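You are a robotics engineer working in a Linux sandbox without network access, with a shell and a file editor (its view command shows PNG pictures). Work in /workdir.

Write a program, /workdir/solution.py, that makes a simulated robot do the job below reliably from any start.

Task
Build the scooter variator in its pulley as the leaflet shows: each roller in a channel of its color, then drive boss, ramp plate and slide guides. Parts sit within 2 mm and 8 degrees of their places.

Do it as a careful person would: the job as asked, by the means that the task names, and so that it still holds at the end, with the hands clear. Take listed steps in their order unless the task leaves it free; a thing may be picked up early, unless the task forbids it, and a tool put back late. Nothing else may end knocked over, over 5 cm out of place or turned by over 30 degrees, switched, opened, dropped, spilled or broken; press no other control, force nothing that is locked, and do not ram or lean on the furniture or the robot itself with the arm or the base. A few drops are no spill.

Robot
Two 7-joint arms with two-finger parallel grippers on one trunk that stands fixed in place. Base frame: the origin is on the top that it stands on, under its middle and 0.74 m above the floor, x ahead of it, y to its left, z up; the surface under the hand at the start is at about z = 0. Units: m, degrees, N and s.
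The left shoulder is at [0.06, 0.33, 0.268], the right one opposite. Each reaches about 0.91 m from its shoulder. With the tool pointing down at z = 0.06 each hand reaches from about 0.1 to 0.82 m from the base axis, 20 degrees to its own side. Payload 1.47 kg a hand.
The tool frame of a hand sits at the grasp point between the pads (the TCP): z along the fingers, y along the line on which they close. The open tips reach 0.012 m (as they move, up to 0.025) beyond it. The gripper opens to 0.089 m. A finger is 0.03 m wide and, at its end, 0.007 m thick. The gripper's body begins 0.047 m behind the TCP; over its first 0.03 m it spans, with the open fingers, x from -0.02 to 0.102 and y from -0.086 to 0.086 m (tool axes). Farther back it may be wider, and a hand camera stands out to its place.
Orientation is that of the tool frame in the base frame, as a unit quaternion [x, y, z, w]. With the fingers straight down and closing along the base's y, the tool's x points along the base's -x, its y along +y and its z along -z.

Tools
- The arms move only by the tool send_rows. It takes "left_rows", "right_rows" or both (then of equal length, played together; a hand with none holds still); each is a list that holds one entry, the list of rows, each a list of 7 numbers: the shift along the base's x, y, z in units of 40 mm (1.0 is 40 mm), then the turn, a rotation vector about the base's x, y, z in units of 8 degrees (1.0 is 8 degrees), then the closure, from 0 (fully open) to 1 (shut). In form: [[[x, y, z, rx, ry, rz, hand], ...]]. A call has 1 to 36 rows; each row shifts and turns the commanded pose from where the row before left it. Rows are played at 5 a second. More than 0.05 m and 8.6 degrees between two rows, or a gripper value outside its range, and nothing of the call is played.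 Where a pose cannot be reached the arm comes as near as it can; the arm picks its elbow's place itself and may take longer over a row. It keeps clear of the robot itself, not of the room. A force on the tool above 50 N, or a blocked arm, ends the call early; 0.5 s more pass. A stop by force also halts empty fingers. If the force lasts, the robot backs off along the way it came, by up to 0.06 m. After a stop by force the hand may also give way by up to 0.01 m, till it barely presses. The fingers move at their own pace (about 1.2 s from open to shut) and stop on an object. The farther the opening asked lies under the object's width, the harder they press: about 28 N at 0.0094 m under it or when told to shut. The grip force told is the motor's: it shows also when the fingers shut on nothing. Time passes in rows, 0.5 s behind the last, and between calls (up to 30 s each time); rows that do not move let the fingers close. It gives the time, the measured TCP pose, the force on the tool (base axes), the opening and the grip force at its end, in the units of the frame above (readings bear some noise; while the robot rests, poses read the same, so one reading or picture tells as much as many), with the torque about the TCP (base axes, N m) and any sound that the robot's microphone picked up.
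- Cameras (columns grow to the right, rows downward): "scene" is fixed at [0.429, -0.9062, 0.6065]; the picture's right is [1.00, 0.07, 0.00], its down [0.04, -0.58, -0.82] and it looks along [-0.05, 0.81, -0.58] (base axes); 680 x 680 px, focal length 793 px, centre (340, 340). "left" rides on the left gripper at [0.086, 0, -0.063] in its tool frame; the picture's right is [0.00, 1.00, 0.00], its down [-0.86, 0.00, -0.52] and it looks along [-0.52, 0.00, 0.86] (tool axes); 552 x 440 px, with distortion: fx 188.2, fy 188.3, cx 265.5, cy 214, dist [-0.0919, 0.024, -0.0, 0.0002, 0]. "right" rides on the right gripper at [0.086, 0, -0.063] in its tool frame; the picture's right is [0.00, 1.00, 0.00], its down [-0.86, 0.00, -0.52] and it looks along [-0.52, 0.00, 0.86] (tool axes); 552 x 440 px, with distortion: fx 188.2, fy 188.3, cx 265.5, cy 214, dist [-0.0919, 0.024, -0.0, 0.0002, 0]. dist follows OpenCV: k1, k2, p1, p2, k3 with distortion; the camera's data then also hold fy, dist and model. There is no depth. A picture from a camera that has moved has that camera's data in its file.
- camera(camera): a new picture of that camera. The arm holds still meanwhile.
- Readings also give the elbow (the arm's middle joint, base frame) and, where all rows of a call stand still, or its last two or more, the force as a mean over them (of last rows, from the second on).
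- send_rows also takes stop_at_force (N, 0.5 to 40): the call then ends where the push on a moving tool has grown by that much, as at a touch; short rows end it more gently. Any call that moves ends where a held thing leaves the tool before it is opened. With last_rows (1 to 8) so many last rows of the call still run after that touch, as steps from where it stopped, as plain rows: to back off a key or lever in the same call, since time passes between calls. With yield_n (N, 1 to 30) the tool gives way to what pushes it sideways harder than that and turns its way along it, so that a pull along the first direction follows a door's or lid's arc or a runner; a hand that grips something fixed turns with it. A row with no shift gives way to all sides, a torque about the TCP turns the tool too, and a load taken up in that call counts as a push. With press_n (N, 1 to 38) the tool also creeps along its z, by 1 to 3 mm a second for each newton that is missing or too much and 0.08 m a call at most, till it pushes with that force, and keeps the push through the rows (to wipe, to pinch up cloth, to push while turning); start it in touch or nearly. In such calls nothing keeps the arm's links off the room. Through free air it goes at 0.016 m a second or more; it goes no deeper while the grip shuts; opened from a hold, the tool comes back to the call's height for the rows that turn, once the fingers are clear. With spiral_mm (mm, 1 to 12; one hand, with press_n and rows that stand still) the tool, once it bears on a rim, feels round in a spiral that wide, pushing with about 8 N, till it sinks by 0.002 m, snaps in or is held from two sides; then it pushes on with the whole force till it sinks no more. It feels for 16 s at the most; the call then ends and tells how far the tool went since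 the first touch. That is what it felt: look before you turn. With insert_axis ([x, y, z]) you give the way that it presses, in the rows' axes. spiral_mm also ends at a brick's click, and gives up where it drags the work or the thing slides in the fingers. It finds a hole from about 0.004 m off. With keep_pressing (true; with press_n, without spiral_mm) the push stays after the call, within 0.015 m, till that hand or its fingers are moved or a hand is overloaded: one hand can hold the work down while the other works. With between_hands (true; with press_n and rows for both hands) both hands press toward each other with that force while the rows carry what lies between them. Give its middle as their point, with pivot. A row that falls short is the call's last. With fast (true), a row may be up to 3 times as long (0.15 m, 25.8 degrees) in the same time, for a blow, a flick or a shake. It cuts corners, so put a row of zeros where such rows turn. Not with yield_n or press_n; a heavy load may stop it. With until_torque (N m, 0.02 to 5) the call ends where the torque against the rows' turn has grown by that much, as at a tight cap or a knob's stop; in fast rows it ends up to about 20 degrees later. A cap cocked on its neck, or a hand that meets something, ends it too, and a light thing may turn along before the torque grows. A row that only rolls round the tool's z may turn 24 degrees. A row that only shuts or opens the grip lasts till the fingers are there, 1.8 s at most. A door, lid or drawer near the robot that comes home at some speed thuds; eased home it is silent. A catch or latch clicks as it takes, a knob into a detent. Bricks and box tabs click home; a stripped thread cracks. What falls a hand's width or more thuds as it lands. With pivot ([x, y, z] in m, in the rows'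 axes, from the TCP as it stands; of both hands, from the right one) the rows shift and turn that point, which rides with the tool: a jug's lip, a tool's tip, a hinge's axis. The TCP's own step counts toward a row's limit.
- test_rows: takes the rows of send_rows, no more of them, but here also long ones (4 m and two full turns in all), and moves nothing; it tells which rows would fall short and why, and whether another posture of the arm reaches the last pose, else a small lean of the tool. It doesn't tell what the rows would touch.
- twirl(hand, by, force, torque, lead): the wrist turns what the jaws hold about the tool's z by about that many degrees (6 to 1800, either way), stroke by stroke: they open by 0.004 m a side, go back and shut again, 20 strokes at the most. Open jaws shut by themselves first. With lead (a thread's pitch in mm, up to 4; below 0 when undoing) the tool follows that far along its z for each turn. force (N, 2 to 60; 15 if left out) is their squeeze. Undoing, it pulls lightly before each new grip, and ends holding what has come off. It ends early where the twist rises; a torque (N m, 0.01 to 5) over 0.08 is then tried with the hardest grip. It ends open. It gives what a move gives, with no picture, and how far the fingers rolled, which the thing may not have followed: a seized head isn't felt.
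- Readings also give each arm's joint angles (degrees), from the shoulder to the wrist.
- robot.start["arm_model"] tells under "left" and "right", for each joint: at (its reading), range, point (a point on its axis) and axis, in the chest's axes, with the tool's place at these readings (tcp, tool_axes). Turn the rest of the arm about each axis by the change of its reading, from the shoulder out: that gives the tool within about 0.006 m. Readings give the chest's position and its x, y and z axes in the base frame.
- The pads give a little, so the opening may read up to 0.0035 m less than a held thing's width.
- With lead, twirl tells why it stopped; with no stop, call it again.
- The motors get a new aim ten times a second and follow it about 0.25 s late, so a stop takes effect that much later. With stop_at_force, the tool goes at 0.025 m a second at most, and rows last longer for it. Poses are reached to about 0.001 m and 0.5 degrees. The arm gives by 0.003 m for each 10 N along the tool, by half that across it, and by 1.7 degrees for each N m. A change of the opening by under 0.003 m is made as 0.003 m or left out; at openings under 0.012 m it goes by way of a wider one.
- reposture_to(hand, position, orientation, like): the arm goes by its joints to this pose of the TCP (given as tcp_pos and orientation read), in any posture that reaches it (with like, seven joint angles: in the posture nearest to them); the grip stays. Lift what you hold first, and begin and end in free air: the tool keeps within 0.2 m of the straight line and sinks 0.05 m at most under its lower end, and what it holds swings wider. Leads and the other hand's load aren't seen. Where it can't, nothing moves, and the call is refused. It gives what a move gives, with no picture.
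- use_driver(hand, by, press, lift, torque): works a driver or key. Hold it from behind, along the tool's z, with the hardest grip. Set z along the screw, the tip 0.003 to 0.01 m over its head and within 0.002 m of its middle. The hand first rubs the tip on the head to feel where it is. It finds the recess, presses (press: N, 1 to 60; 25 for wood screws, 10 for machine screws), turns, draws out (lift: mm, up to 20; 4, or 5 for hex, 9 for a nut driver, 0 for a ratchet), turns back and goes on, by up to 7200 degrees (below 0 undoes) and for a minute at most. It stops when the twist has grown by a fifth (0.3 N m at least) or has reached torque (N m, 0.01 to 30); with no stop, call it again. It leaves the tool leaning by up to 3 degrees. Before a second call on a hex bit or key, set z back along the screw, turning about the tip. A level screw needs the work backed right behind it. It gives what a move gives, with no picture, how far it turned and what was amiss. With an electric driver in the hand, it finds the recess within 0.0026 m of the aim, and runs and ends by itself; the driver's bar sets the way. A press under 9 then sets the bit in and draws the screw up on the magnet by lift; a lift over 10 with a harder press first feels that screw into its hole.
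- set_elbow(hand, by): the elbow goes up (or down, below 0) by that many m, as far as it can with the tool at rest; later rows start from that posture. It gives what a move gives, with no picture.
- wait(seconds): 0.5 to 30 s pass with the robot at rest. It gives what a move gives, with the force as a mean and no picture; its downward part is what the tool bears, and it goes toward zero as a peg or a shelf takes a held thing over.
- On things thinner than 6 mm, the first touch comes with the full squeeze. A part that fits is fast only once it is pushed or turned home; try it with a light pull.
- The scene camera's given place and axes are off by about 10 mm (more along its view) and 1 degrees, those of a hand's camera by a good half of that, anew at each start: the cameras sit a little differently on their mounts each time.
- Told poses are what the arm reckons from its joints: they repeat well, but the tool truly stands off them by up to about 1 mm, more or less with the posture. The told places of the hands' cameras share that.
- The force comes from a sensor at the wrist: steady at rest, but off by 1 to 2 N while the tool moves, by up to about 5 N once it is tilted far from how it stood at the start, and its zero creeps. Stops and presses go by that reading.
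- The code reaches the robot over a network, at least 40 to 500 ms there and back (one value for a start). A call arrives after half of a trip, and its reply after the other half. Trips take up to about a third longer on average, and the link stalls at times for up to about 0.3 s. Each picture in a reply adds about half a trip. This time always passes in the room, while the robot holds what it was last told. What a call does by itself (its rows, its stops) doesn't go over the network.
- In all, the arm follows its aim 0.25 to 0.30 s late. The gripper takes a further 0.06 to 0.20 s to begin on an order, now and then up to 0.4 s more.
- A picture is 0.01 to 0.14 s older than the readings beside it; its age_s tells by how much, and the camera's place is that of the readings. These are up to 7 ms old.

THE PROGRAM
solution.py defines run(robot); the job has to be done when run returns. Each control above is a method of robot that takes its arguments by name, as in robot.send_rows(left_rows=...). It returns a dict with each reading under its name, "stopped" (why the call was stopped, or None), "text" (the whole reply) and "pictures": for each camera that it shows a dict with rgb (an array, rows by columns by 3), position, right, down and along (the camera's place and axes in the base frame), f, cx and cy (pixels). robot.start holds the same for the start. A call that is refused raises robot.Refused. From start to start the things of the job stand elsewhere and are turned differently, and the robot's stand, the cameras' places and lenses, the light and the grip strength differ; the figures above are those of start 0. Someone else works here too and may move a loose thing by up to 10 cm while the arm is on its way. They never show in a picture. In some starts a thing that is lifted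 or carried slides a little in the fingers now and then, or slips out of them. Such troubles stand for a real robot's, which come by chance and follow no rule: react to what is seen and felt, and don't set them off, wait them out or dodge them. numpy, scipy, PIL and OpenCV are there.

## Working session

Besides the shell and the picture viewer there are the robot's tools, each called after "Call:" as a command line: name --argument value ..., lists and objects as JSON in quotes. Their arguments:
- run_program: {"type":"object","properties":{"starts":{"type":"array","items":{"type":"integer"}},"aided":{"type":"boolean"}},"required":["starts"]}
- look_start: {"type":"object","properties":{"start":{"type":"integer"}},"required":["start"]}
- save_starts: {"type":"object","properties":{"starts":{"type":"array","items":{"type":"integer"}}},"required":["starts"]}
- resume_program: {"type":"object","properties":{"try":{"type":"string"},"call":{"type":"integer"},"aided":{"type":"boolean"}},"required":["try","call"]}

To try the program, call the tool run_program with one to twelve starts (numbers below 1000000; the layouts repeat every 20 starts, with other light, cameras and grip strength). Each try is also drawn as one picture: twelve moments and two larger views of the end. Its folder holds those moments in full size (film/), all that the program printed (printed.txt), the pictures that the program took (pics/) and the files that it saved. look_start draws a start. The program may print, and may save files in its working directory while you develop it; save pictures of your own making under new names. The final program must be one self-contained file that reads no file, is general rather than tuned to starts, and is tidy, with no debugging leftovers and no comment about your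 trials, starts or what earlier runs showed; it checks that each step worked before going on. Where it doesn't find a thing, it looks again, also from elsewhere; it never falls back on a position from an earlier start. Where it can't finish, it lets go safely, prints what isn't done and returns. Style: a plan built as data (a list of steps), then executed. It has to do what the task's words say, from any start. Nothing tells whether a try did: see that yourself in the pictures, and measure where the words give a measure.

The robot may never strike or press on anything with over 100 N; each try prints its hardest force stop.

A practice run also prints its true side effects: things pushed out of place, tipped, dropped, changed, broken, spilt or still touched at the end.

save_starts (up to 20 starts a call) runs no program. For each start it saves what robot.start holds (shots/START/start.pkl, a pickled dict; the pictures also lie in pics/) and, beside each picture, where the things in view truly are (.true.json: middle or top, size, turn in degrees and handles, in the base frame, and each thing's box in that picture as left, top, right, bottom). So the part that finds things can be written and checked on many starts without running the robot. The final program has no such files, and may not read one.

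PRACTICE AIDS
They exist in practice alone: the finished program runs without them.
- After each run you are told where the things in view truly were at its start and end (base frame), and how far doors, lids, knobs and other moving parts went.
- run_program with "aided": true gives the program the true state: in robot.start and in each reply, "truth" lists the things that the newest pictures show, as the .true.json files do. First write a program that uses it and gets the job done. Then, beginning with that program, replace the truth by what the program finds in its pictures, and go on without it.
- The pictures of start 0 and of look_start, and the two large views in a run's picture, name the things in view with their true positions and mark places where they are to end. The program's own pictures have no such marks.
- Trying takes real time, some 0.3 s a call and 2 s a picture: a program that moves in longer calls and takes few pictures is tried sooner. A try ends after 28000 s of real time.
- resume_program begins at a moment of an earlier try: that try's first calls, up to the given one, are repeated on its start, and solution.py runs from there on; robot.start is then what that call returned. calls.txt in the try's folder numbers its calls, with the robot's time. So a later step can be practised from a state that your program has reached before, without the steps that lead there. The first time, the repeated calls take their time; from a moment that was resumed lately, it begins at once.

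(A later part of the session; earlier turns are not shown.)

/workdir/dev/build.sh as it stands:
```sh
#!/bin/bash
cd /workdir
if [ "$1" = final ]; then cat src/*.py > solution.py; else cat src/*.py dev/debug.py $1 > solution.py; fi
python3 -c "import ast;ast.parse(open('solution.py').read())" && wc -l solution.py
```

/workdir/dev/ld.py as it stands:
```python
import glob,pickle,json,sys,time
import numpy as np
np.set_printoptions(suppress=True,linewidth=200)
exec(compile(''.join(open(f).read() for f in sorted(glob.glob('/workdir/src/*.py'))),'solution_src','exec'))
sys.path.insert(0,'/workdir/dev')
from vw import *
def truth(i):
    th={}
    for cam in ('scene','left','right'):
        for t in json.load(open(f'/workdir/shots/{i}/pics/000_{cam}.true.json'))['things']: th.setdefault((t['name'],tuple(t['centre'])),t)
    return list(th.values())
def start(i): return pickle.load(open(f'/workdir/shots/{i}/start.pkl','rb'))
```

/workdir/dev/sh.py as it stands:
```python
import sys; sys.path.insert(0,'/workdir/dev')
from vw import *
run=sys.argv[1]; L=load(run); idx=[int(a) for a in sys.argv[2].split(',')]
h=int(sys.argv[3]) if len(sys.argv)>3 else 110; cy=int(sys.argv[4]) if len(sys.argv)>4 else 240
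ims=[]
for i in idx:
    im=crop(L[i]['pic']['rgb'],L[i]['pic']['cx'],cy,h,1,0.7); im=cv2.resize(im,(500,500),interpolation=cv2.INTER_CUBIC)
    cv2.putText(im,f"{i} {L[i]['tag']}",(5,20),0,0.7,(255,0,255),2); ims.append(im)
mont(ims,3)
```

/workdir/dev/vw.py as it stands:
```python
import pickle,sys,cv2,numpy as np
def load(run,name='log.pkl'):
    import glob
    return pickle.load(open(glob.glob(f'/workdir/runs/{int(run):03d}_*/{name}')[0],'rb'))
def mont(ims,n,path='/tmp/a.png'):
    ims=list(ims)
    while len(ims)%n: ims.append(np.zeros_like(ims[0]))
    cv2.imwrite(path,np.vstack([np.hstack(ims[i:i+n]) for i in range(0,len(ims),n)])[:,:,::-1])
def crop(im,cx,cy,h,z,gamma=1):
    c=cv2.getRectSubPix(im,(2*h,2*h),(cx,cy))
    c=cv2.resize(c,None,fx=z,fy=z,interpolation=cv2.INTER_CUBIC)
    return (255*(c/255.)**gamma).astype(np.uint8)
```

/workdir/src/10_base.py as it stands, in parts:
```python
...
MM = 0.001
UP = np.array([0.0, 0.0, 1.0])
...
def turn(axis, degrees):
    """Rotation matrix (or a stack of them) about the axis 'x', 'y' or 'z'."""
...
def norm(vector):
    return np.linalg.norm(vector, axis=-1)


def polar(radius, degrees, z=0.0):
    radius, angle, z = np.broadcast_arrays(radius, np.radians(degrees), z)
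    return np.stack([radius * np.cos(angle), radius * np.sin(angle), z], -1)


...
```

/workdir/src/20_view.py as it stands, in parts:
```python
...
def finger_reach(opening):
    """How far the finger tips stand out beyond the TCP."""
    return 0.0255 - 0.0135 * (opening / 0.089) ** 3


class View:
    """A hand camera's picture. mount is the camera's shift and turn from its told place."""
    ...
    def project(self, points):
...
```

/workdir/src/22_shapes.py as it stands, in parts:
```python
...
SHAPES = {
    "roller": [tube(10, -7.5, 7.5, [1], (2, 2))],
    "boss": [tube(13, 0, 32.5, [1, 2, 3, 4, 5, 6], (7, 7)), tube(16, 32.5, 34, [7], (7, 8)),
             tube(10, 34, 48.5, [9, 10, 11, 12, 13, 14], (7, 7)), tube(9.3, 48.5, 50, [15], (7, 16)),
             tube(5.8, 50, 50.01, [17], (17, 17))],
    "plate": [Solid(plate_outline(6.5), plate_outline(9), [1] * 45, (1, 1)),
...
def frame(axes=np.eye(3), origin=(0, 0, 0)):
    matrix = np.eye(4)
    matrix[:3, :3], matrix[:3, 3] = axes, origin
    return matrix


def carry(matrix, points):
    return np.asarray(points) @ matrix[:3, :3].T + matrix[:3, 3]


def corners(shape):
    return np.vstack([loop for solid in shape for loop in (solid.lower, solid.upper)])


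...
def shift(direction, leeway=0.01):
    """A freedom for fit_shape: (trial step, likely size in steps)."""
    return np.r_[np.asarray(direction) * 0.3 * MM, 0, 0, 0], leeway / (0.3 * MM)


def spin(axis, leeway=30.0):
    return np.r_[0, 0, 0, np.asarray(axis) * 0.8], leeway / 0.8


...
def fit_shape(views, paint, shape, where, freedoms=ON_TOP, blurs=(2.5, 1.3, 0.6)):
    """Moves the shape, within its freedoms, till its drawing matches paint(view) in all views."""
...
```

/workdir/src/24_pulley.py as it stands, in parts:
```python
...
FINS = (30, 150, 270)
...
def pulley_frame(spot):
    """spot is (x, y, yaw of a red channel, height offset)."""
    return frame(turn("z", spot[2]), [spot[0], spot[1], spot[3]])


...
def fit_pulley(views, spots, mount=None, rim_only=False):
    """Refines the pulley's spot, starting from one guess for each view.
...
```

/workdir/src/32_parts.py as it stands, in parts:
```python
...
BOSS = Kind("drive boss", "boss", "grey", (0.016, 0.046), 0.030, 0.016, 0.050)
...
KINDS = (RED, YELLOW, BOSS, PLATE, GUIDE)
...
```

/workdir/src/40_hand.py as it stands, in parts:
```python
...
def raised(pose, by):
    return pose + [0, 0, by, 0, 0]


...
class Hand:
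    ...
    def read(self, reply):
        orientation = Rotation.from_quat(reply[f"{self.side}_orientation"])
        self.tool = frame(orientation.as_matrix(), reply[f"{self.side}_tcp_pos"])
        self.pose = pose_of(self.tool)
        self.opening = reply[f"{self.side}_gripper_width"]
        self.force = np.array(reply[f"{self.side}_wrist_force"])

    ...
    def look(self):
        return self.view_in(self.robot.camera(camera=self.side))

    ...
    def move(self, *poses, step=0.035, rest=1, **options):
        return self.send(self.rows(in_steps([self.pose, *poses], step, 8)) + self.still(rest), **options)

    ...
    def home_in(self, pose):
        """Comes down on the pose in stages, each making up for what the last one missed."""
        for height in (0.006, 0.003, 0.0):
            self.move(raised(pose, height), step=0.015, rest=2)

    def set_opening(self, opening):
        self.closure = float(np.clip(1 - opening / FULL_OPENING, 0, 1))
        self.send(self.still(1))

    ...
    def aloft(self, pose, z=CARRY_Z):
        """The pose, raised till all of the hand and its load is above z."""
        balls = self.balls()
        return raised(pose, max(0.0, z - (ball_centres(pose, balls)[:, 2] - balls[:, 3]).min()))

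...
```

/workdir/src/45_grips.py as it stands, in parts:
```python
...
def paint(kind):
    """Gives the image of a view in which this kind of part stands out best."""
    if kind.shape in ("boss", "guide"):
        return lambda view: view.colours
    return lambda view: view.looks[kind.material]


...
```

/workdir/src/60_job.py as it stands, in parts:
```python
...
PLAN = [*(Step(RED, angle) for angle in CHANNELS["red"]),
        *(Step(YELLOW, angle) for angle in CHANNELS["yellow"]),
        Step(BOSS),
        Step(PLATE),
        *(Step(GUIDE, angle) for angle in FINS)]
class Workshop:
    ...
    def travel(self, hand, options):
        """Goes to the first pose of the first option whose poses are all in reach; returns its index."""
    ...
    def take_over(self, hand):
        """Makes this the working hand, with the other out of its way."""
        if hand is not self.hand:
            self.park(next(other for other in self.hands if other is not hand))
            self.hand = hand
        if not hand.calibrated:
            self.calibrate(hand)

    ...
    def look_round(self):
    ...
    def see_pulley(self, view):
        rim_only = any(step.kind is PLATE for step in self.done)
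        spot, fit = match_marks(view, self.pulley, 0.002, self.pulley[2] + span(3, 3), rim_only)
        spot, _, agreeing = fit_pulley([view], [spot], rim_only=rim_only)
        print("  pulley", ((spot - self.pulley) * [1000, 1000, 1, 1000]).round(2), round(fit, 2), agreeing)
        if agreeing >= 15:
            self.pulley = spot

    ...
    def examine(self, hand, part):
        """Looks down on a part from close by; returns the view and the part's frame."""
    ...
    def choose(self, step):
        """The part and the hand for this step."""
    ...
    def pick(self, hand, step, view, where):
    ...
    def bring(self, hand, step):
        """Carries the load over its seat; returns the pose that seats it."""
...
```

Call:
run_program --starts '[10]' --aided true

```text
start 10: the program ran to its end; ended at 447 s after 346 calls; force stops 0; side effects: none; picture: runs/011_start10/film.png
truly, at the start (base frame, m): red roller middle [0.316, 0.417, 0.02], turned -106.0 degrees; yellow roller middle [0.302, 0.367, 0.02], turned -106.0 degrees; red roller middle [0.287, 0.317, 0.02], turned -106.0 degrees; yellow roller middle [0.368, 0.402, 0.02], turned -106.0 degrees; red roller middle [0.354, 0.352, 0.02], turned -106.0 degrees; yellow roller middle [0.339, 0.302, 0.02], turned -106.0 degrees; drive boss middle [0.421, 0.181, 0.025], turned 178.0 degrees; ramp plate middle [0.385, -0.177, 0.01], turned 11.0 degrees; slide guide middle [0.398, 0.046, 0.008], turned -16.0 degrees; slide guide middle [0.162, -0.129, 0.008], turned -151.0 degrees; slide guide middle [0.313, 0.028, 0.008], turned -66.0 degrees; roller rest middle [0.328, 0.359, 0.007], turned -106.0 degrees; variator pulley middle [0.305, 0.15, 0.035], turned -90.0 degrees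; leaflet middle [0.617, 0.094, 0.133], turned -89.0 degrees
truly, at the end (base frame, m): drive boss middle [0.305, 0.15, 0.041], turned 148.0 degrees; ramp plate middle [0.304, 0.15, 0.055], turned 32.0 degrees; slide guide middle [0.326, 0.185, 0.061], turned -89.0 degrees; slide guide middle [0.329, 0.111, 0.059], turned -57.0 degrees; slide guide middle [0.271, 0.148, 0.061], turned 3.0 degrees; variator pulley middle [0.305, 0.15, 0.035], turned -87.0 degrees; roller rest middle [0.328, 0.359, 0.007], turned -106.0 degrees; leaflet middle [0.617, 0.094, 0.133], turned -89.0 degrees
examined [ 386.1 -177.9   -0. ] 41.4 0.175
    [pic 35 pick]
  again [0.2 0.  0. ] 41.4 0.152
  at grasp [0.2 0.7 0.1] [161.   0.]
  gripped 0.0309 [-0.2 -0.1  0.8]
    [pic 36 bring]
  pulley [-0.15  0.   -0.02  0.34] 0.54 44.0
  over seat [ 0.2 -0.3 16.8 -0.2  0. ]
  down True [0.3 0.1 3.6 0.2 0.3] [ 0.4  0.2 -1.9]
    [pic 37 seat]
  opened 0.0391 [ 0.5 -0.1  0.2]
    [pic 38 seat]
slide guide at 30 degrees
    [pic 39 examine]
  !! the slide guide is not where it was seen
    [pic 40 run]
slide guide at 30 degrees
    [pic 41 examine]
  examined [400.4  45.3   0. ] 172.2 0.425
    [pic 42 pick]
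  again [0.2 0.4 0. ] 164.5 0.391
  at grasp [ 0.3  0.4 -0.2] [165.   0.]
  gripped 0.0167 [ 0.5 -0.2  0.4]
    [pic 43 bring]
  pulley [ 0.08 -0.22 -0.02  0.03] 0.95 56.0
  over seat [-0.1 -0.1 16.8  0.1 -0.1]
  down True [-0.2  0.2 14.5  0.1 -0.4] [ 0.7 -0.4  0.1]
    [pic 44 seat]
  opened 0.0245 [ 0.3 -0.3  0.2]
    [pic 45 seat]
slide guide at 150 degrees
    [pic 46 examine]
  !! the slide guide is not where it was seen
    [pic 47 run]
slide guide at 150 degrees
    [pic 48 examine]
  !! the slide guide is not where it was seen
    [pic 49 run]
slide guide at 150 degrees
    [pic 50 examine]
  examined [314.3  26.9   0. ] 113.7 0.327
    [pic 51 pick]
  again [ 0.2 -0.2  0. ] 114.7 0.377
  at grasp [ 0.5 -0.1  0.1] [115.   0.]
  gripped 0.0167 [ 0.5 -0.5  0.6]
    [pic 52 bring]
  pulley [ 0.12  0.25 -0.   -0.1 ] 0.9 56.0
  over seat [-0.4 -0.3 16.3  0.   0. ]
  down True [-0.6 -0.2 15.   0.   0.3] [-0.3 -0.5  1.6]
    [pic 53 seat]
  opened 0.0245 [ 0.1 -0.7  0.5]
    [pic 54 seat]
slide guide at 270 degrees
    [pic 55 examine]
  !! the slide guide is not where it was seen
    [pic 56 run]
slide guide at 270 degrees
    [pic 57 examine]
  examined [375.  340.2   0. ] -149.6 0.847
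    [pic 58 pick]
  again [-0.  -0.5  0. ] -157.8 0.816
  !! the fingers met something beside the slide guide
    [pic 59 run]
slide guide at 270 degrees
    [pic 60 examine]
  !! the slide guide is not where it was seen
    [pic 61 run]
slide guide at 270 degrees
    [pic 62 examine]
  examined [ 162.4 -129.4    0. ] -150.8 0.323
    [pic 63 pick]
  again [-0.2 -0.3  0. ] -150.3 0.279
  at grasp [0.8 0.1 0.7] [30.  0.]
  gripped 0.0167 [ 0.3 -0.6  0.4]
    [pic 64 bring]
  pulley [-0.39  0.29  0.09  0.12] 0.41 29.0
  over seat [-0.5 -0.5 17.5  0.4  0.2]
  down True [ 0.4 -0.5  6.5 -0.2 -0.1] [ 0.6 -0.1  1.9]
    [pic 65 seat]
  opened 0.0245 [ 0.5 -0.3  0.2]
    [pic 66 seat]
```

```bash
cd /workdir; grep -v "pic " runs/011_start10/printed.txt | head -75 | cut -c1-200; python3 dev/sh.py 11 31,32,33,36,37,38,43,44,45 120 230
```

```text
calibrated left [ 0.3061442   0.14953988 29.90004092  0.00000003] [-0.00030336  0.0009151   0.00562782 -0.25373426  0.40527139 -0.205112  ] 107.0
red roller at 0 degrees
  examined [355.  351.6  20. ] 74.6 0.025
  again [-0.1  0.1  0. ] 75.1 0.038
  at grasp [-0.2 -0.1 -0.4] [255.   0.]
  gripped 0.015 [ 0.3 -0.6  0. ]
  pulley [-0.75  0.11 -0.07 -0.35] 0.5 63.0
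  over seat [-0.6 -0.  13.7 -0.2 -0.3]
  down False [0.5 0.5 0.9 0.3 0.1] [0.3 0.  0. ]
  opened 0.018 [ 0.7 -0.6  0.3]
red roller at 120 degrees
  examined [317.3 417.4  20. ] 73.9 0.02
  again [-0. -0.  0.] 73.9 0.019
  at grasp [0.4 0.5 0.1] [254.   0.]
  gripped 0.015 [ 0.1 -0.5  0. ]
  pulley [0.68 0.48 1.76 0.02] 0.96 113.0
  over seat [ 0.2 -0.2 14.3  0.  -0.2]
  down False [ 0.2 -0.5 -0.7  0.  -0.1] [ 0.3 -0.1  0. ]
  opened 0.018 [0.7 0.  0.4]
red roller at 240 degrees
  examined [288.6 317.5  20. ] 74.0 0.021
  again [-0. -0.  0.] 74.0 0.054
  at grasp [-0.5  0.7  0.3] [74.  0.]
  gripped 0.015 [-0.2 -0.8  0. ]
  pulley [-0.57  0.23  1.67 -0.22] 0.48 63.0
  over seat [ 0.3 -0.4 14.5  0.1 -0.3]
  down True [ 0.6 -0.7 10.2  0.1  0.1] [-0.1  0.   0.7]
  opened 0.018 [ 0.2 -0.6  0. ]
yellow roller at 60 degrees
  examined [369.9 401.8  20. ] 73.6 0.039
  again [-0.1 -0.   0. ] 72.8 0.072
  at grasp [-0.2  0.1 -0.6] [73.  0.]
  gripped 0.0153 [ 0.  -0.6  0.8]
  pulley [ 0.18 -1.49  3.38 -0.13] 0.94 107.0
  over seat [ 0.1 -0.1 14.6 -0.2  0. ]
  down False [ 0.6 -0.3  0.1 -0.2  0. ] [ 0.1 -0.3  0.4]
  opened 0.018 [-0.9 -0.3  0.7]
yellow roller at 180 degrees
  examined [340.9 301.7  20. ] 73.3 0.036
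  again [-0.1 -0.2  0. ] 73.0 0.053
  at grasp [-0.1 -0.2 -0.3] [73.  0.]
  gripped 0.0153 [ 0.3 -0.5  0.5]
  pulley [ 0.91  0.97 -3.3   0.15] 0.56 58.0
  over seat [-0.4 -0.1 14.8  0.  -0. ]
  down True [ 0.1 -0.4  6.4  0.  -0. ] [ 0.5 -0.4  0.3]
  opened 0.018 [ 1.3 -1.   0.3]
yellow roller at 300 degrees
  examined [303.1 366.5  20. ] 71.8 0.03
  again [0.  0.2 0. ] 72.4 0.053
  at grasp [-0.2 -0.4  0.6] [252.   0.]
  gripped 0.015 [ 0.5 -0.4  0.9]
  pulley [-0.97  0.55 -0.07  0.  ] 0.45 55.0
  over seat [-0.1 -0.8 13.7  0.1  0.2]
  down False [ 0.2  0.7  0.9  0.1 -0. ] [-0.2  0.1  0.5]
  opened 0.018 [ 0.8 -0.2  0.4]
drive boss at 0 degrees
  examined [422.4 180.8   0. ] 0.0 0.336
  again [-0.4 -0.2  0. ] 0.0 0.278
  at grasp [0.  0.9 0.5] [60.  0.]
  gripped 0.0201 [-0.1 -0.3  0.5]
  pulley [ 0.25 -0.49 -0.27 -0.04] 0.76 82.0
  over seat [ 0.2 -0.3 34.7  0.2  0.5]
  down True [-0.4  0.2 30.4  0.2  0.5] [ 0.7 -0.2 -0.8]
  opened 0.0286 [ 0.3 -0.4  0.5]
ramp plate at 0 degrees
  examined [ 386.1 -177.9   -0. ] 41.4 0.175
  again [0.2 0.  0. ] 41.4 0.152
  at grasp [0.2 0.7 0.1] [161.   0.]
  gripped 0.0309 [-0.2 -0.1  0.8]
  pulley [-0.15  0.   -0.02  0.34] 0.54 44.0
  over seat [ 0.2 -0.3 16.8 -0.2  0. ]
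  down True [0.3 0.1 3.6 0.2 0.3] [ 0.4  0.2 -1.9]
  opened 0.0391 [ 0.5 -0.1  0.2]
slide guide at 30 degrees
  !! the slide guide is not where it was seen
```

View /tmp/a.png

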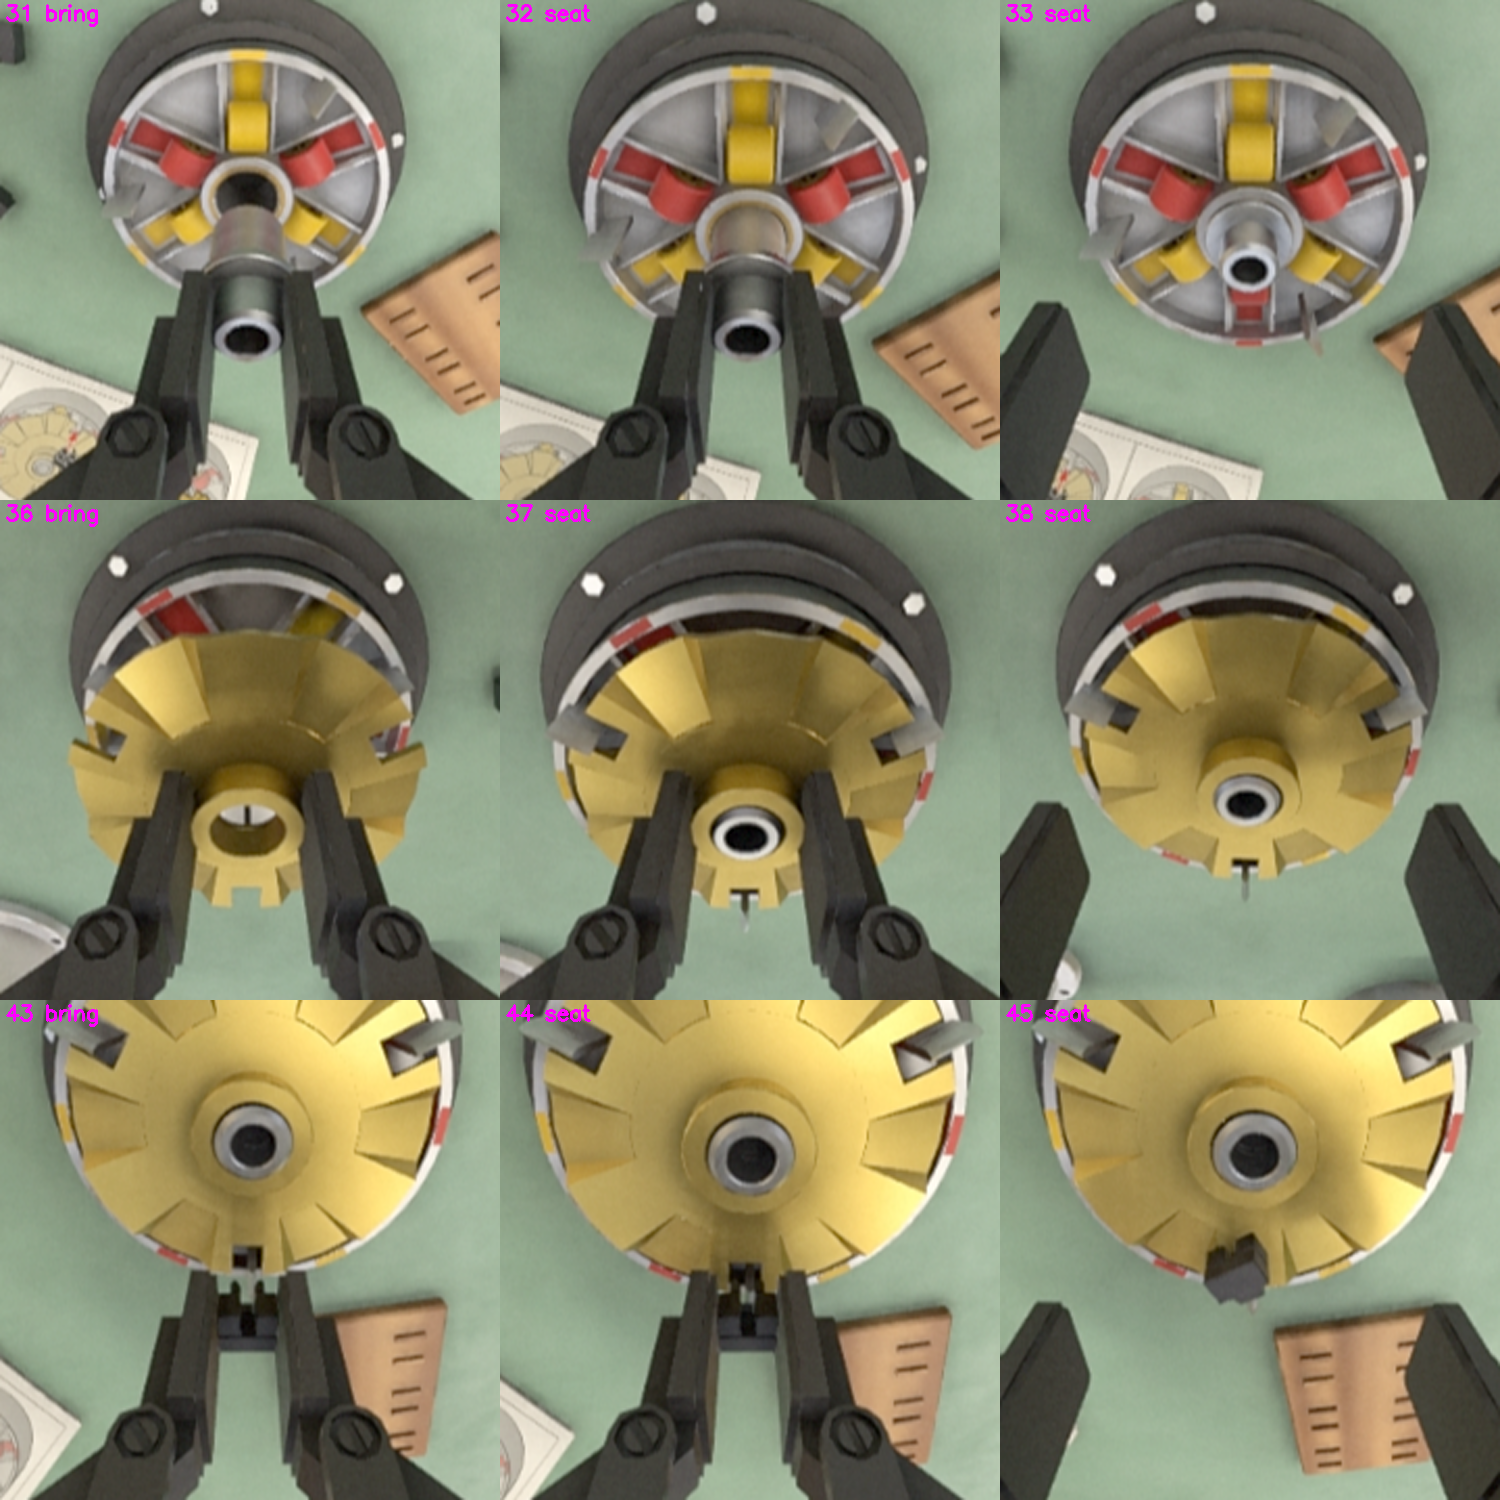

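```bash
cd /workdir; cat >> dev/ld.py <<'E'
def mk(l): return View(l['pic'],l['mount'],l['tool'],l['w'])
def zoom(v,centre,h,z,gamma=.6):
    c=v.project(np.array(centre)); lo=np.round(c).astype(int)-h
    im=cv2.copyMakeBorder(v.picture['rgb'],200,200,200,200,0)[lo[1]+200:lo[1]+200+2*h,lo[0]+200:lo[0]+200+2*h]
    im=(255*(cv2.resize(im,None,fx=z,fy=z,interpolation=cv2.INTER_CUBIC)/255.)**gamma).astype(np.uint8)
    def line(pts,col=(0,255,255),closed=True):
        cv2.polylines(im,[np.int32(((v.project(np.array(pts))-lo+.5)*z-.5)*16)],closed,col,1,cv2.LINE_AA,4)
    return im,line
def outline(v,shape,where,h=25,z=8,gamma=.55,draw=True):
    im,line=zoom(v,carry(where,corners(shape)).mean(0),h,z,gamma)
    if draw:
        for s in shape: line(carry(where,s.upper)); line(carry(where,s.lower),(255,0,255))
    return im
E
cat > /tmp/t4.py <<'E'
exec(open('/workdir/dev/ld.py').read())
L=load(9); ims=[]
for i,j in ((8,8),(13,13)):
    v=mk(L[i]); sp,_,n=fit_pulley([v],[L[j]['pulley']]); print((sp-L[j]['pulley'])*[1000,1000,1,1000],n)
    P=pulley_frame(sp); a=(0,120)[i>8]
    im,line=zoom(v,carry(P,polar(.05,a+20,.055)),40,6)
    for f in FINS: line(carry(P,polar(np.array([46,58.5,58.5,46])*MM,f,np.array([45,45,60,60])*MM)))
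    ims.append(im)
L=load(11)
for i in (33,):
    v=mk(L[i]); P=pulley_frame(L[i]['pulley'])
    f=fit_shape([v],paint(BOSS),SHAPES['boss'][1:],P@frame(origin=[0,0,.015]),[shift(UP)]); print(f.where[:3,3],f.misfit)
    ims.append(outline(v,SHAPES['boss'][1:],f.where,40,6))
for i in (41,42,50,51,62,63):
    v=mk(L[i]); c={41:(.4,.046),42:(.4,.046),50:(.314,.027),51:(.314,.027),62:(.162,-.129),63:(.162,-.129)}[i]
    ims.append(zoom(v,[*c,.008],24,10,.7)[0])
mont(ims,3)
E
python3 /tmp/t4.py
```

```text
[ 0.3317338   0.03567837 -0.03619887  0.27938433] 111.0
[0.19132583 0.00365683 0.76964157 0.09564311] 103.0
[0.3058664  0.14990771 0.01547127] 0.309594
```

View /tmp/a.png

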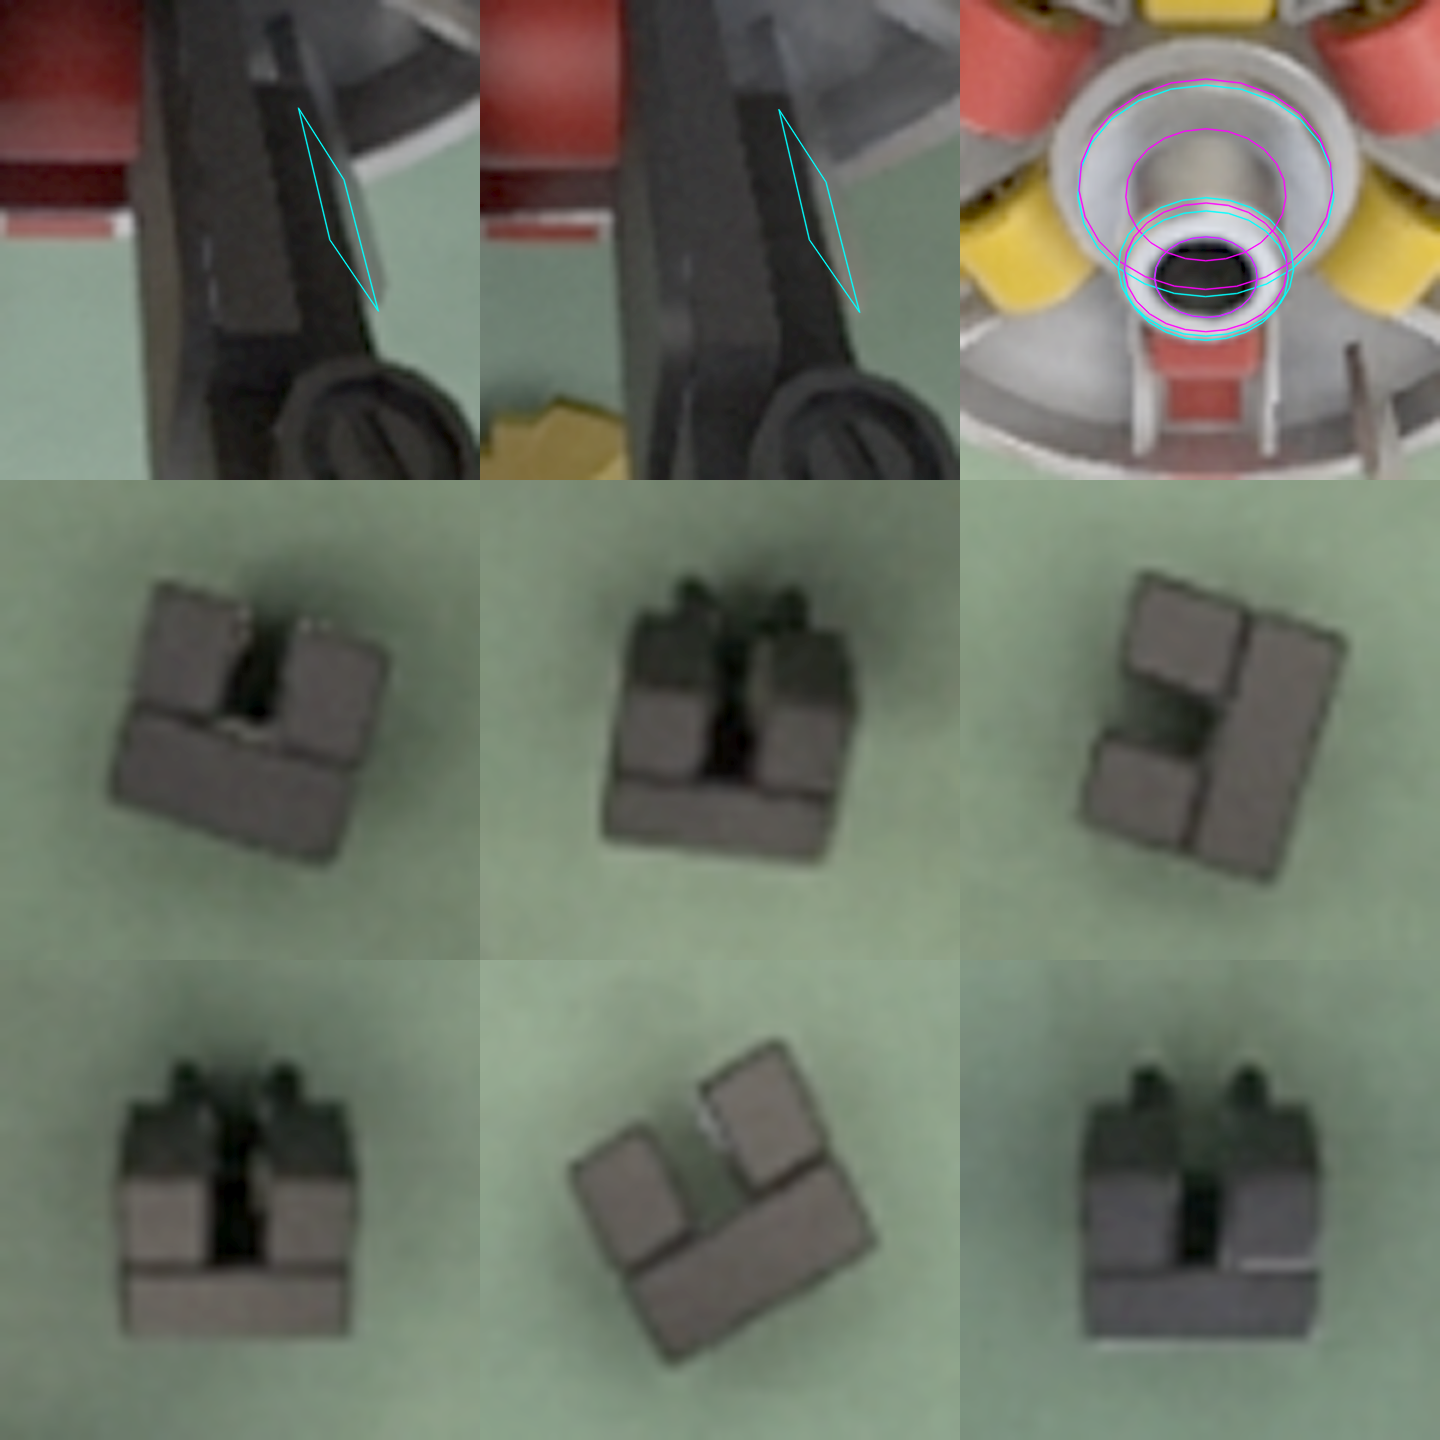

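```bash
cd /workdir; cat > /tmp/x1.py <<'E'
def _run(robot):
    shop = Workshop(robot)
    shop.look_round()
    shop.take_over(min(shop.hands, key=lambda hand: norm(hand.shoulder[:2] - shop.pulley[:2])))
    step=PLAN[1]
    part, hand = shop.choose(step)
    view, where = shop.examine(hand, part)
    shop.pick(hand, step, view, where)
    pose=shop.bring(hand, step); P=pulley_frame(shop.pulley)@frame(turn('z',step.angle)); p0=shop.pulley.copy()
    print(pose)
    hand.home_in(raised(pose,0.016))
    for h in (13,10,7,4,1,-1):
        hand.move(raised(pose,h*MM),step=0.002,rest=3)
        print(h,(carry(np.linalg.inv(P),hand.pose[:3]-[0,0,0.0254])*1000).round(1),hand.force)
        shop.see_pulley(hand.look())
    hand.set_opening(hand.opening+0.0032); print(hand.opening,hand.force); shop.see_pulley(hand.look())
    hand.load=None; hand.move(hand.aloft(hand.pose),step=0.01); shop.see_pulley(hand.look())
    print(shop.pulley-p0)
E
dev/build.sh /tmp/x1.py
```

```text
1203 solution.py
```

Call:
run_program --starts '[10]' --aided true

```text
start 10: the program ran to its end; ended at 70 s after 53 calls; force stops 0; side effects: none; picture: runs/012_start10/film.png
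truly, at the start (base frame, m): red roller middle [0.316, 0.417, 0.02], turned -106.0 degrees; yellow roller middle [0.302, 0.367, 0.02], turned -106.0 degrees; red roller middle [0.287, 0.317, 0.02], turned -106.0 degrees; yellow roller middle [0.368, 0.402, 0.02], turned -106.0 degrees; red roller middle [0.354, 0.352, 0.02], turned -106.0 degrees; yellow roller middle [0.339, 0.302, 0.02], turned -106.0 degrees; drive boss middle [0.421, 0.181, 0.025], turned 178.0 degrees; ramp plate middle [0.385, -0.177, 0.01], turned 11.0 degrees; slide guide middle [0.398, 0.046, 0.008], turned -16.0 degrees; slide guide middle [0.162, -0.129, 0.008], turned -151.0 degrees; slide guide middle [0.313, 0.028, 0.008], turned -66.0 degrees; roller rest middle [0.328, 0.359, 0.007], turned -106.0 degrees; variator pulley middle [0.305, 0.15, 0.035], turned -90.0 degrees; leaflet middle [0.617, 0.094, 0.133], turned -89.0 degrees
truly, at the end (base frame, m): red roller middle [0.316, 0.417, 0.02], turned -106.0 degrees; yellow roller middle [0.302, 0.367, 0.02], turned -106.0 degrees; red roller middle [0.287, 0.317, 0.02], turned -106.0 degrees; yellow roller middle [0.368, 0.402, 0.02], turned -106.0 degrees; red roller middle [0.279, 0.163, 0.036], turned 152.0 degrees; yellow roller middle [0.339, 0.302, 0.02], turned -106.0 degrees; drive boss middle [0.421, 0.181, 0.025], turned 178.0 degrees; ramp plate middle [0.385, -0.177, 0.01], turned 11.0 degrees; slide guide middle [0.162, -0.129, 0.008], turned -151.0 degrees; slide guide middle [0.313, 0.028, 0.008], turned -66.0 degrees; variator pulley middle [0.304, 0.15, 0.035], turned -88.0 degrees; roller rest middle [0.328, 0.359, 0.007], turned -106.0 degrees; leaflet middle [0.617, 0.094, 0.133], turned -89.0 degrees
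    [pic 0 calibrate]
    [pic 1 calibrate]
    [pic 2 calibrate]
    [pic 3 calibrate]
    [pic 4 calibrate]
calibrated left [ 0.30617708  0.14953065 29.93508479  0.00000002] [-0.00048436  0.00091949  0.00555189 -0.24610549  0.45379618 -0.21621346] 108.2
    [pic 5 examine]
  examined [355.  351.6  20. ] 74.0 0.026
    [pic 6 pick]
  again [-0.1  0.1  0. ] 74.4 0.033
  at grasp [-0.8 -0.   0.2] [254.   0.]
  gripped 0.015 [ 0.4 -0.6  0.2]
    [pic 7 bring]
  pulley [ 0.15 -0.08  0.02 -0.3 ] 0.96 118.0
[   0.27468709    0.1677508     0.06680402 -210.04539201   -0.        ]
13 [36.8  0.5 54.7] [ 0.  -0.4  0.3]
    [pic 8 _run]
  pulley [-0.19 -0.11 -0.02  0.15] 0.97 109.0
10 [36.5 -0.4 51.4] [ 0.2 -0.4 -0.4]
    [pic 9 _run]
  pulley [ 0.14  0.3   0.02 -0.12] 0.92 115.0
7 [36.7  0.6 49. ] [ 0.1 -0.4 -0.6]
    [pic 10 _run]
  pulley [-0.12  0.03 -0.02  0.23] 0.9 116.0
4 [36.4 -0.3 45.6] [ 0.  -0.4 -0.2]
    [pic 11 _run]
  pulley [ 0.23 -0.2  -0.03 -0.02] 0.94 112.0
1 [36.4 -0.1 43.4] [ 0.2 -0.5 -0.1]
    [pic 12 _run]
  pulley [-0.14  0.19 -0.03 -0.08] 0.91 112.0
-1 [36.3  0.2 40.7] [0.6 0.3 0.8]
    [pic 13 _run]
  pulley [0.1  0.01 0.06 0.18] 0.9 112.0
0.018 [0.6 0.7 0.3]
    [pic 14 _run]
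  pulley [-0.58 -0.04  1.55 -0.01] 0.94 119.0
    [pic 15 _run]
  pulley [-0.09 -0.18  0.11 -0.24] 0.9 121.0
[-0.00065334 -0.00000345  1.63790437  0.0000917 ]
```

```bash
cd /workdir; cat > /tmp/t5.py <<'E'
exec(open('/workdir/dev/ld.py').read())
K={k.name:k for k in KINDS}
ims=[]
for run in (9,10,11,12):
  for i,l in enumerate(load(run)):
    if l['tag']=='bring':
        v=mk(l); k=K[l['load'][0]]; T=l['tool']; w=T@l['load'][1]
        sight=carry(w,corners(SHAPES[k.shape])).mean(0)-v.position; sight/=norm(sight); across=np.cross(T[:3,1],sight)
        fr=[shift(across),shift(T[:3,1],.001),shift(sight,.001)]+([spin(T[:3,1],5)] if k.shape!='roller' else [])+([spin(T[:3,2],2)] if k.shape=='plate' else [])
        f=fit_shape([v],paint(k),SHAPES[k.shape],w,fr)
        d=np.linalg.inv(T)@f.where
        print(run,i,k.name,((d-l['load'][1])[:3,3]*1000).round(2),Rotation.from_matrix(d[:3,:3]@l['load'][1][:3,:3].T).as_rotvec(degrees=True).round(1),round(f.misfit,3),(l['load'][1][:3,3]*1000).round(1))
        if run==11: ims.append(outline(v,SHAPES[k.shape],f.where,40,5))
mont(ims,4)
E
python3 /tmp/t5.py
```

```text
9 7 red roller [-1.04  1.83  2.59] [-0.  0.  0.] 0.136 [-0.2  0.  25.3]
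9 12 red roller [-1.23  0.79  1.52] [-0.  0. -0.] 0.129 [-0.4  0.  25.9]
10 7 red roller [-0.81  0.06  1.2 ] [ 0. -0.  0.] 0.272 [ 0.2  0.  18.9]
10 8 red roller [-1.19  2.05  1.37] [0. 0. 0.] 0.23 [ 0.2  0.  18.9]
10 9 red roller [0.07 2.45 0.81] [-0.  0. -0.] 0.238 [ 0.2  0.  18.9]
10 12 red roller [0.49 2.2  0.95] [ 0. -0. -0.] 0.289 [ 0.2  0.  19.1]
10 16 red roller [-0.66  0.03  0.67] [ 0. -0. -0.] 0.354 [-0.  0. 19.]
10 17 red roller [-0.01  0.02  0.36] [ 0.  0. -0.] 0.346 [-0.  0. 19.]
10 18 red roller [-0.28  0.16  2.45] [-0. -0. -0.] 0.261 [-0.  0. 19.]
11 7 red roller [-1.3   1.3   3.01] [ 0.  0. -0.] 0.108 [ 0.1  0.  24.9]
11 11 red roller [-1.05  1.5   2.3 ] [0. 0. 0.] 0.107 [-0.5 -0.  25.5]
11 15 red roller [ 1.1  -0.13  3.04] [ 0.  0. -0.] 0.333 [ 0.6  0.  25.7]
11 19 yellow roller [1.1  0.41 1.3 ] [ 0. -0. -0.] 0.527 [ 0.1 -0.  24.9]
11 23 yellow roller [-1.31 -0.17  1.49] [-0. -0.  0.] 0.375 [-0.1  0.  25.2]
11 27 yellow roller [-0.31  0.48  2.14] [ 0. -0. -0.] 0.22 [ 0.3 -0.  26.2]
11 31 drive boss [15.36 -1.48 -1.93] [-0.  19.1 -0. ] 0.484 [ 0.7  0.  61.9]
11 36 ramp plate [-1.    0.4   2.26] [-0.   1.1 -0.2] 0.26 [ 0.   0.  35.6]
11 43 slide guide [ 0.98 -1.19 -1.92] [ 0. 12.  0.] 0.371 [-0.3 -0.  31.8]
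11 52 slide guide [ 2.    0.17 -0.3 ] [-0.  13.4  0. ] 0.369 [-0.3  0.  32. ]
11 64 slide guide [-0.39 -0.38  2.24] [ 0.   4.6 -0. ] 0.251 [ 0.6 -0.  32.6]
12 7 red roller [0.08 0.14 2.4 ] [-0.  0. -0.] 0.132 [ 0.1  0.  25.6]
```

View /tmp/a.png

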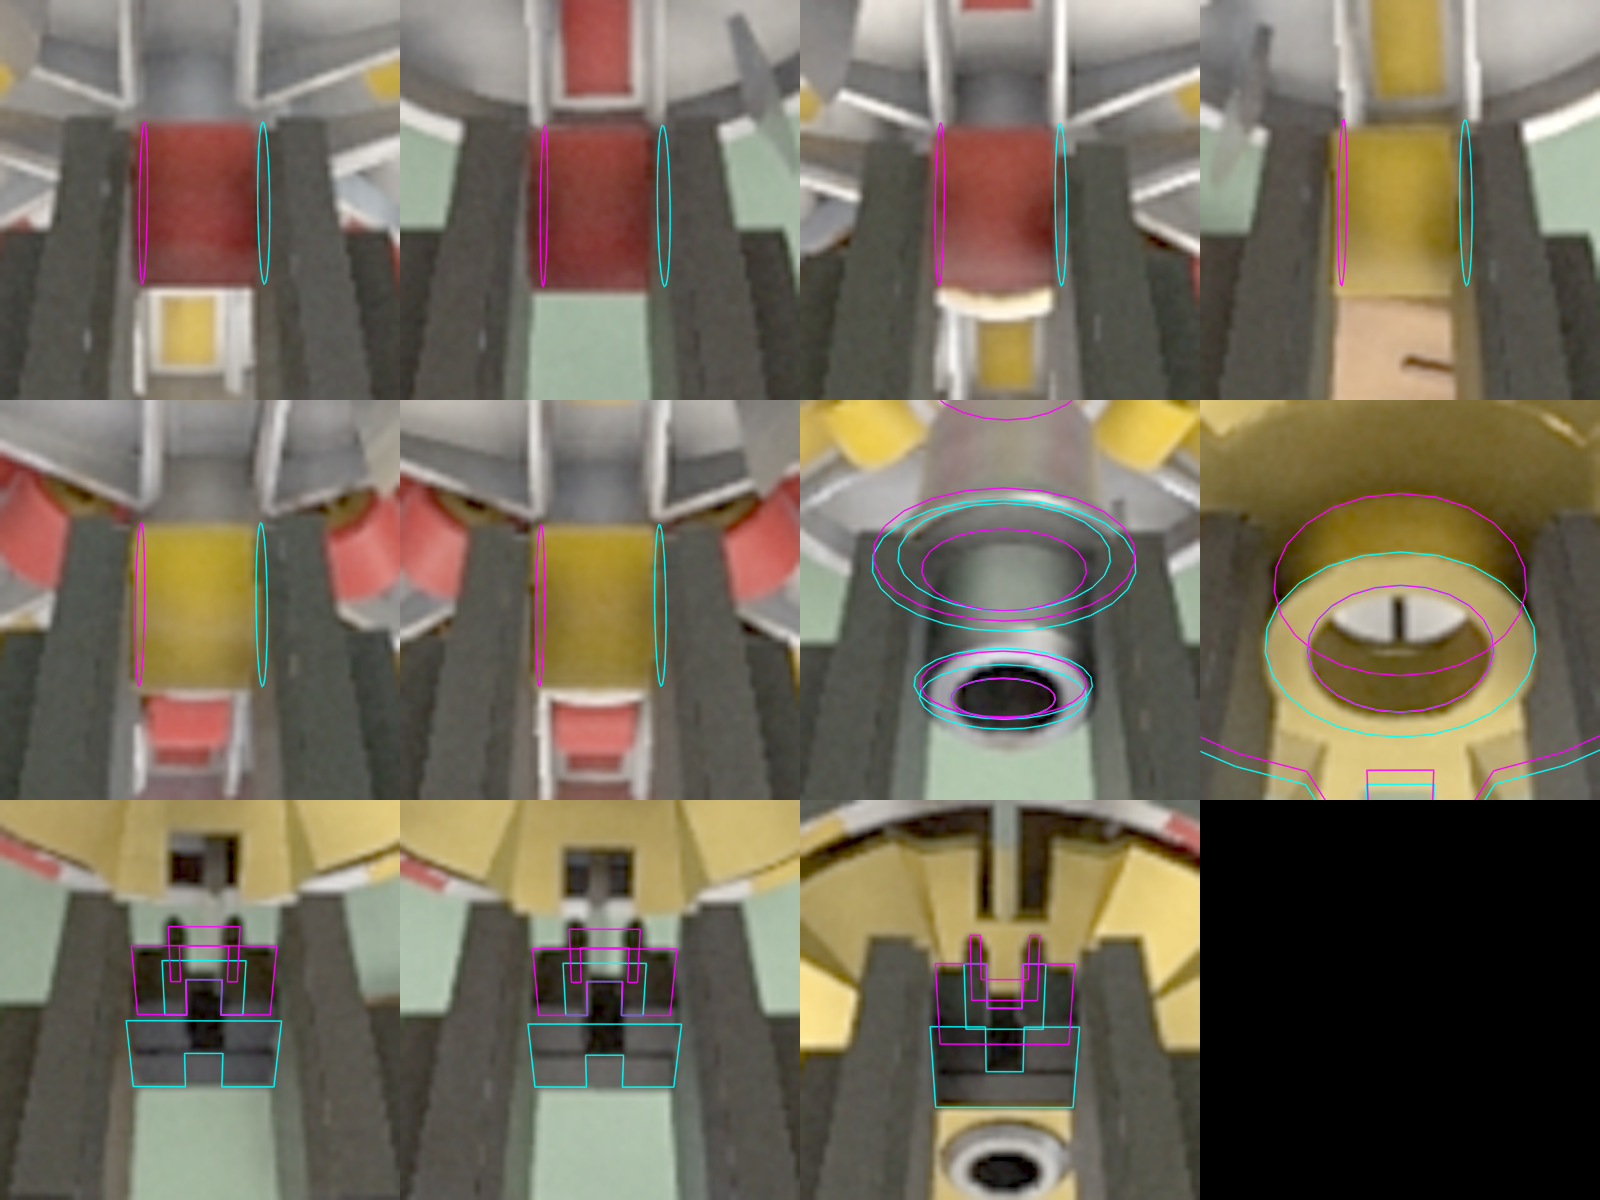

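```bash
cd /workdir; cat > /tmp/x1.py <<'E'
def _run(robot):
    shop = Workshop(robot)
    shop.look_round()
    shop.take_over(min(shop.hands, key=lambda hand: norm(hand.shoulder[:2] - shop.pulley[:2])))
    hand=shop.hand; step=PLAN[1]
    P=pulley_frame(shop.pulley)@frame(turn('z',step.angle)); p0=shop.pulley.copy()
    pose=np.r_[carry(P,[0.0365,0,0.0254]),shop.pulley[2]+step.angle,0]
    hand.set_opening(0.015)
    shop.travel(hand,[[raised(pose,0.075)]])
    for h in (58,56,54,52,50,47,44,41.5):
        hand.move(raised(pose,h*MM+.004),step=0.01,rest=1)
        hand.move(raised(pose,h*MM),step=0.002,rest=3)
        hand.set_opening(0.032); w=hand.opening
        shop.see_pulley(hand.look())
        fin=carry(np.linalg.inv(hand.tool),carry(pulley_frame(shop.pulley),polar(.046,step.angle+30,.06)))
        print(h,'tips',((hand.pose[2]-finger_reach(w))*1000).round(1),w,'fin edge in tool',(fin*1000).round(1),'thick',round(abs(fin[1])*1000-1.1-w*500,1),hand.force)
        hand.set_opening(0.015)
E
dev/build.sh /tmp/x1.py
```

```text
1202 solution.py
```

Call:
run_program --starts '[10]' --aided true

```text
start 10: the program ran to its end; ended at 78 s after 60 calls; force stops 0; side effects: none; picture: runs/013_start10/film.png
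truly, at the start (base frame, m): red roller middle [0.316, 0.417, 0.02], turned -106.0 degrees; yellow roller middle [0.302, 0.367, 0.02], turned -106.0 degrees; red roller middle [0.287, 0.317, 0.02], turned -106.0 degrees; yellow roller middle [0.368, 0.402, 0.02], turned -106.0 degrees; red roller middle [0.354, 0.352, 0.02], turned -106.0 degrees; yellow roller middle [0.339, 0.302, 0.02], turned -106.0 degrees; drive boss middle [0.421, 0.181, 0.025], turned 178.0 degrees; ramp plate middle [0.385, -0.177, 0.01], turned 11.0 degrees; slide guide middle [0.398, 0.046, 0.008], turned -16.0 degrees; slide guide middle [0.162, -0.129, 0.008], turned -151.0 degrees; slide guide middle [0.313, 0.028, 0.008], turned -66.0 degrees; roller rest middle [0.328, 0.359, 0.007], turned -106.0 degrees; variator pulley middle [0.305, 0.15, 0.035], turned -90.0 degrees; leaflet middle [0.617, 0.094, 0.133], turned -89.0 degrees
truly, at the end (base frame, m): red roller middle [0.316, 0.417, 0.02], turned -106.0 degrees; yellow roller middle [0.302, 0.367, 0.02], turned -106.0 degrees; red roller middle [0.287, 0.317, 0.02], turned -106.0 degrees; yellow roller middle [0.368, 0.402, 0.02], turned -106.0 degrees; red roller middle [0.354, 0.352, 0.02], turned -106.0 degrees; yellow roller middle [0.339, 0.302, 0.02], turned -106.0 degrees; drive boss middle [0.421, 0.181, 0.025], turned 178.0 degrees; ramp plate middle [0.385, -0.177, 0.01], turned 11.0 degrees; slide guide middle [0.162, -0.129, 0.008], turned -151.0 degrees; slide guide middle [0.313, 0.028, 0.008], turned -66.0 degrees; variator pulley middle [0.304, 0.15, 0.035], turned -81.0 degrees; roller rest middle [0.328, 0.359, 0.007], turned -106.0 degrees; leaflet middle [0.617, 0.094, 0.133], turned -89.0 degrees
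    [pic 0 calibrate]
    [pic 1 calibrate]
    [pic 2 calibrate]
    [pic 3 calibrate]
    [pic 4 calibrate]
calibrated left [ 0.30610173  0.14952709 29.99103445  0.00000007] [-0.00027562  0.0006923   0.00570048 -0.36101411  0.41484843 -0.28005203] 105.6
    [pic 5 _run]
  pulley [ 0.08 -0.24  0.01 -0.13] 0.92 128.0
58 tips 58.5 0.032 fin edge in tool [-4.  23.2 23.6] thick 6.1 [ 0.2 -0.3 -0.3]
    [pic 6 _run]
  pulley [-0.28  0.4   0.68 -0.37] 0.92 127.0
56 tips 56.6 0.032 fin edge in tool [-3.6 23.6 22. ] thick 6.5 [ 0.8 -0.1 -0.2]
    [pic 7 _run]
  pulley [-0.32 -0.3   0.69  0.17] 0.91 125.0
54 tips 54.0 0.032 fin edge in tool [-3.  24.7 19.1] thick 7.6 [ 0.3 -0.2  0. ]
    [pic 8 _run]
  pulley [ 0.07  0.1  -0.01  0.21] 0.94 128.0
52 tips 51.9 0.032 fin edge in tool [-2.9 24.7 17. ] thick 7.6 [ 0.2 -0.7  0.3]
    [pic 9 _run]
  pulley [-0.3  -0.38  2.29  0.04] 0.93 128.0
50 tips 50.5 0.032 fin edge in tool [-2.  26.6 15.3] thick 9.5 [2.3 1.2 0.1]
    [pic 10 _run]
  pulley [-0.01  0.11  2.52 -0.21] 0.92 123.0
47 tips 48.1 0.0316 fin edge in tool [-1.8 28.8 13.3] thick 11.9 [2.  1.1 0. ]
    [pic 11 _run]
  pulley [0.22 0.15 1.79 0.05] 0.93 114.0
44 tips 44.6 0.0313 fin edge in tool [-0.5 30.   9.7] thick 13.2 [ 2.1  1.3 -0.2]
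    [pic 12 _run]
  pulley [-0.25  0.01  1.29  0.28] 0.92 114.0
41.5 tips 41.7 0.0316 fin edge in tool [-0.5 30.5  6.5] thick 13.6 [2.5 1.6 0. ]
```

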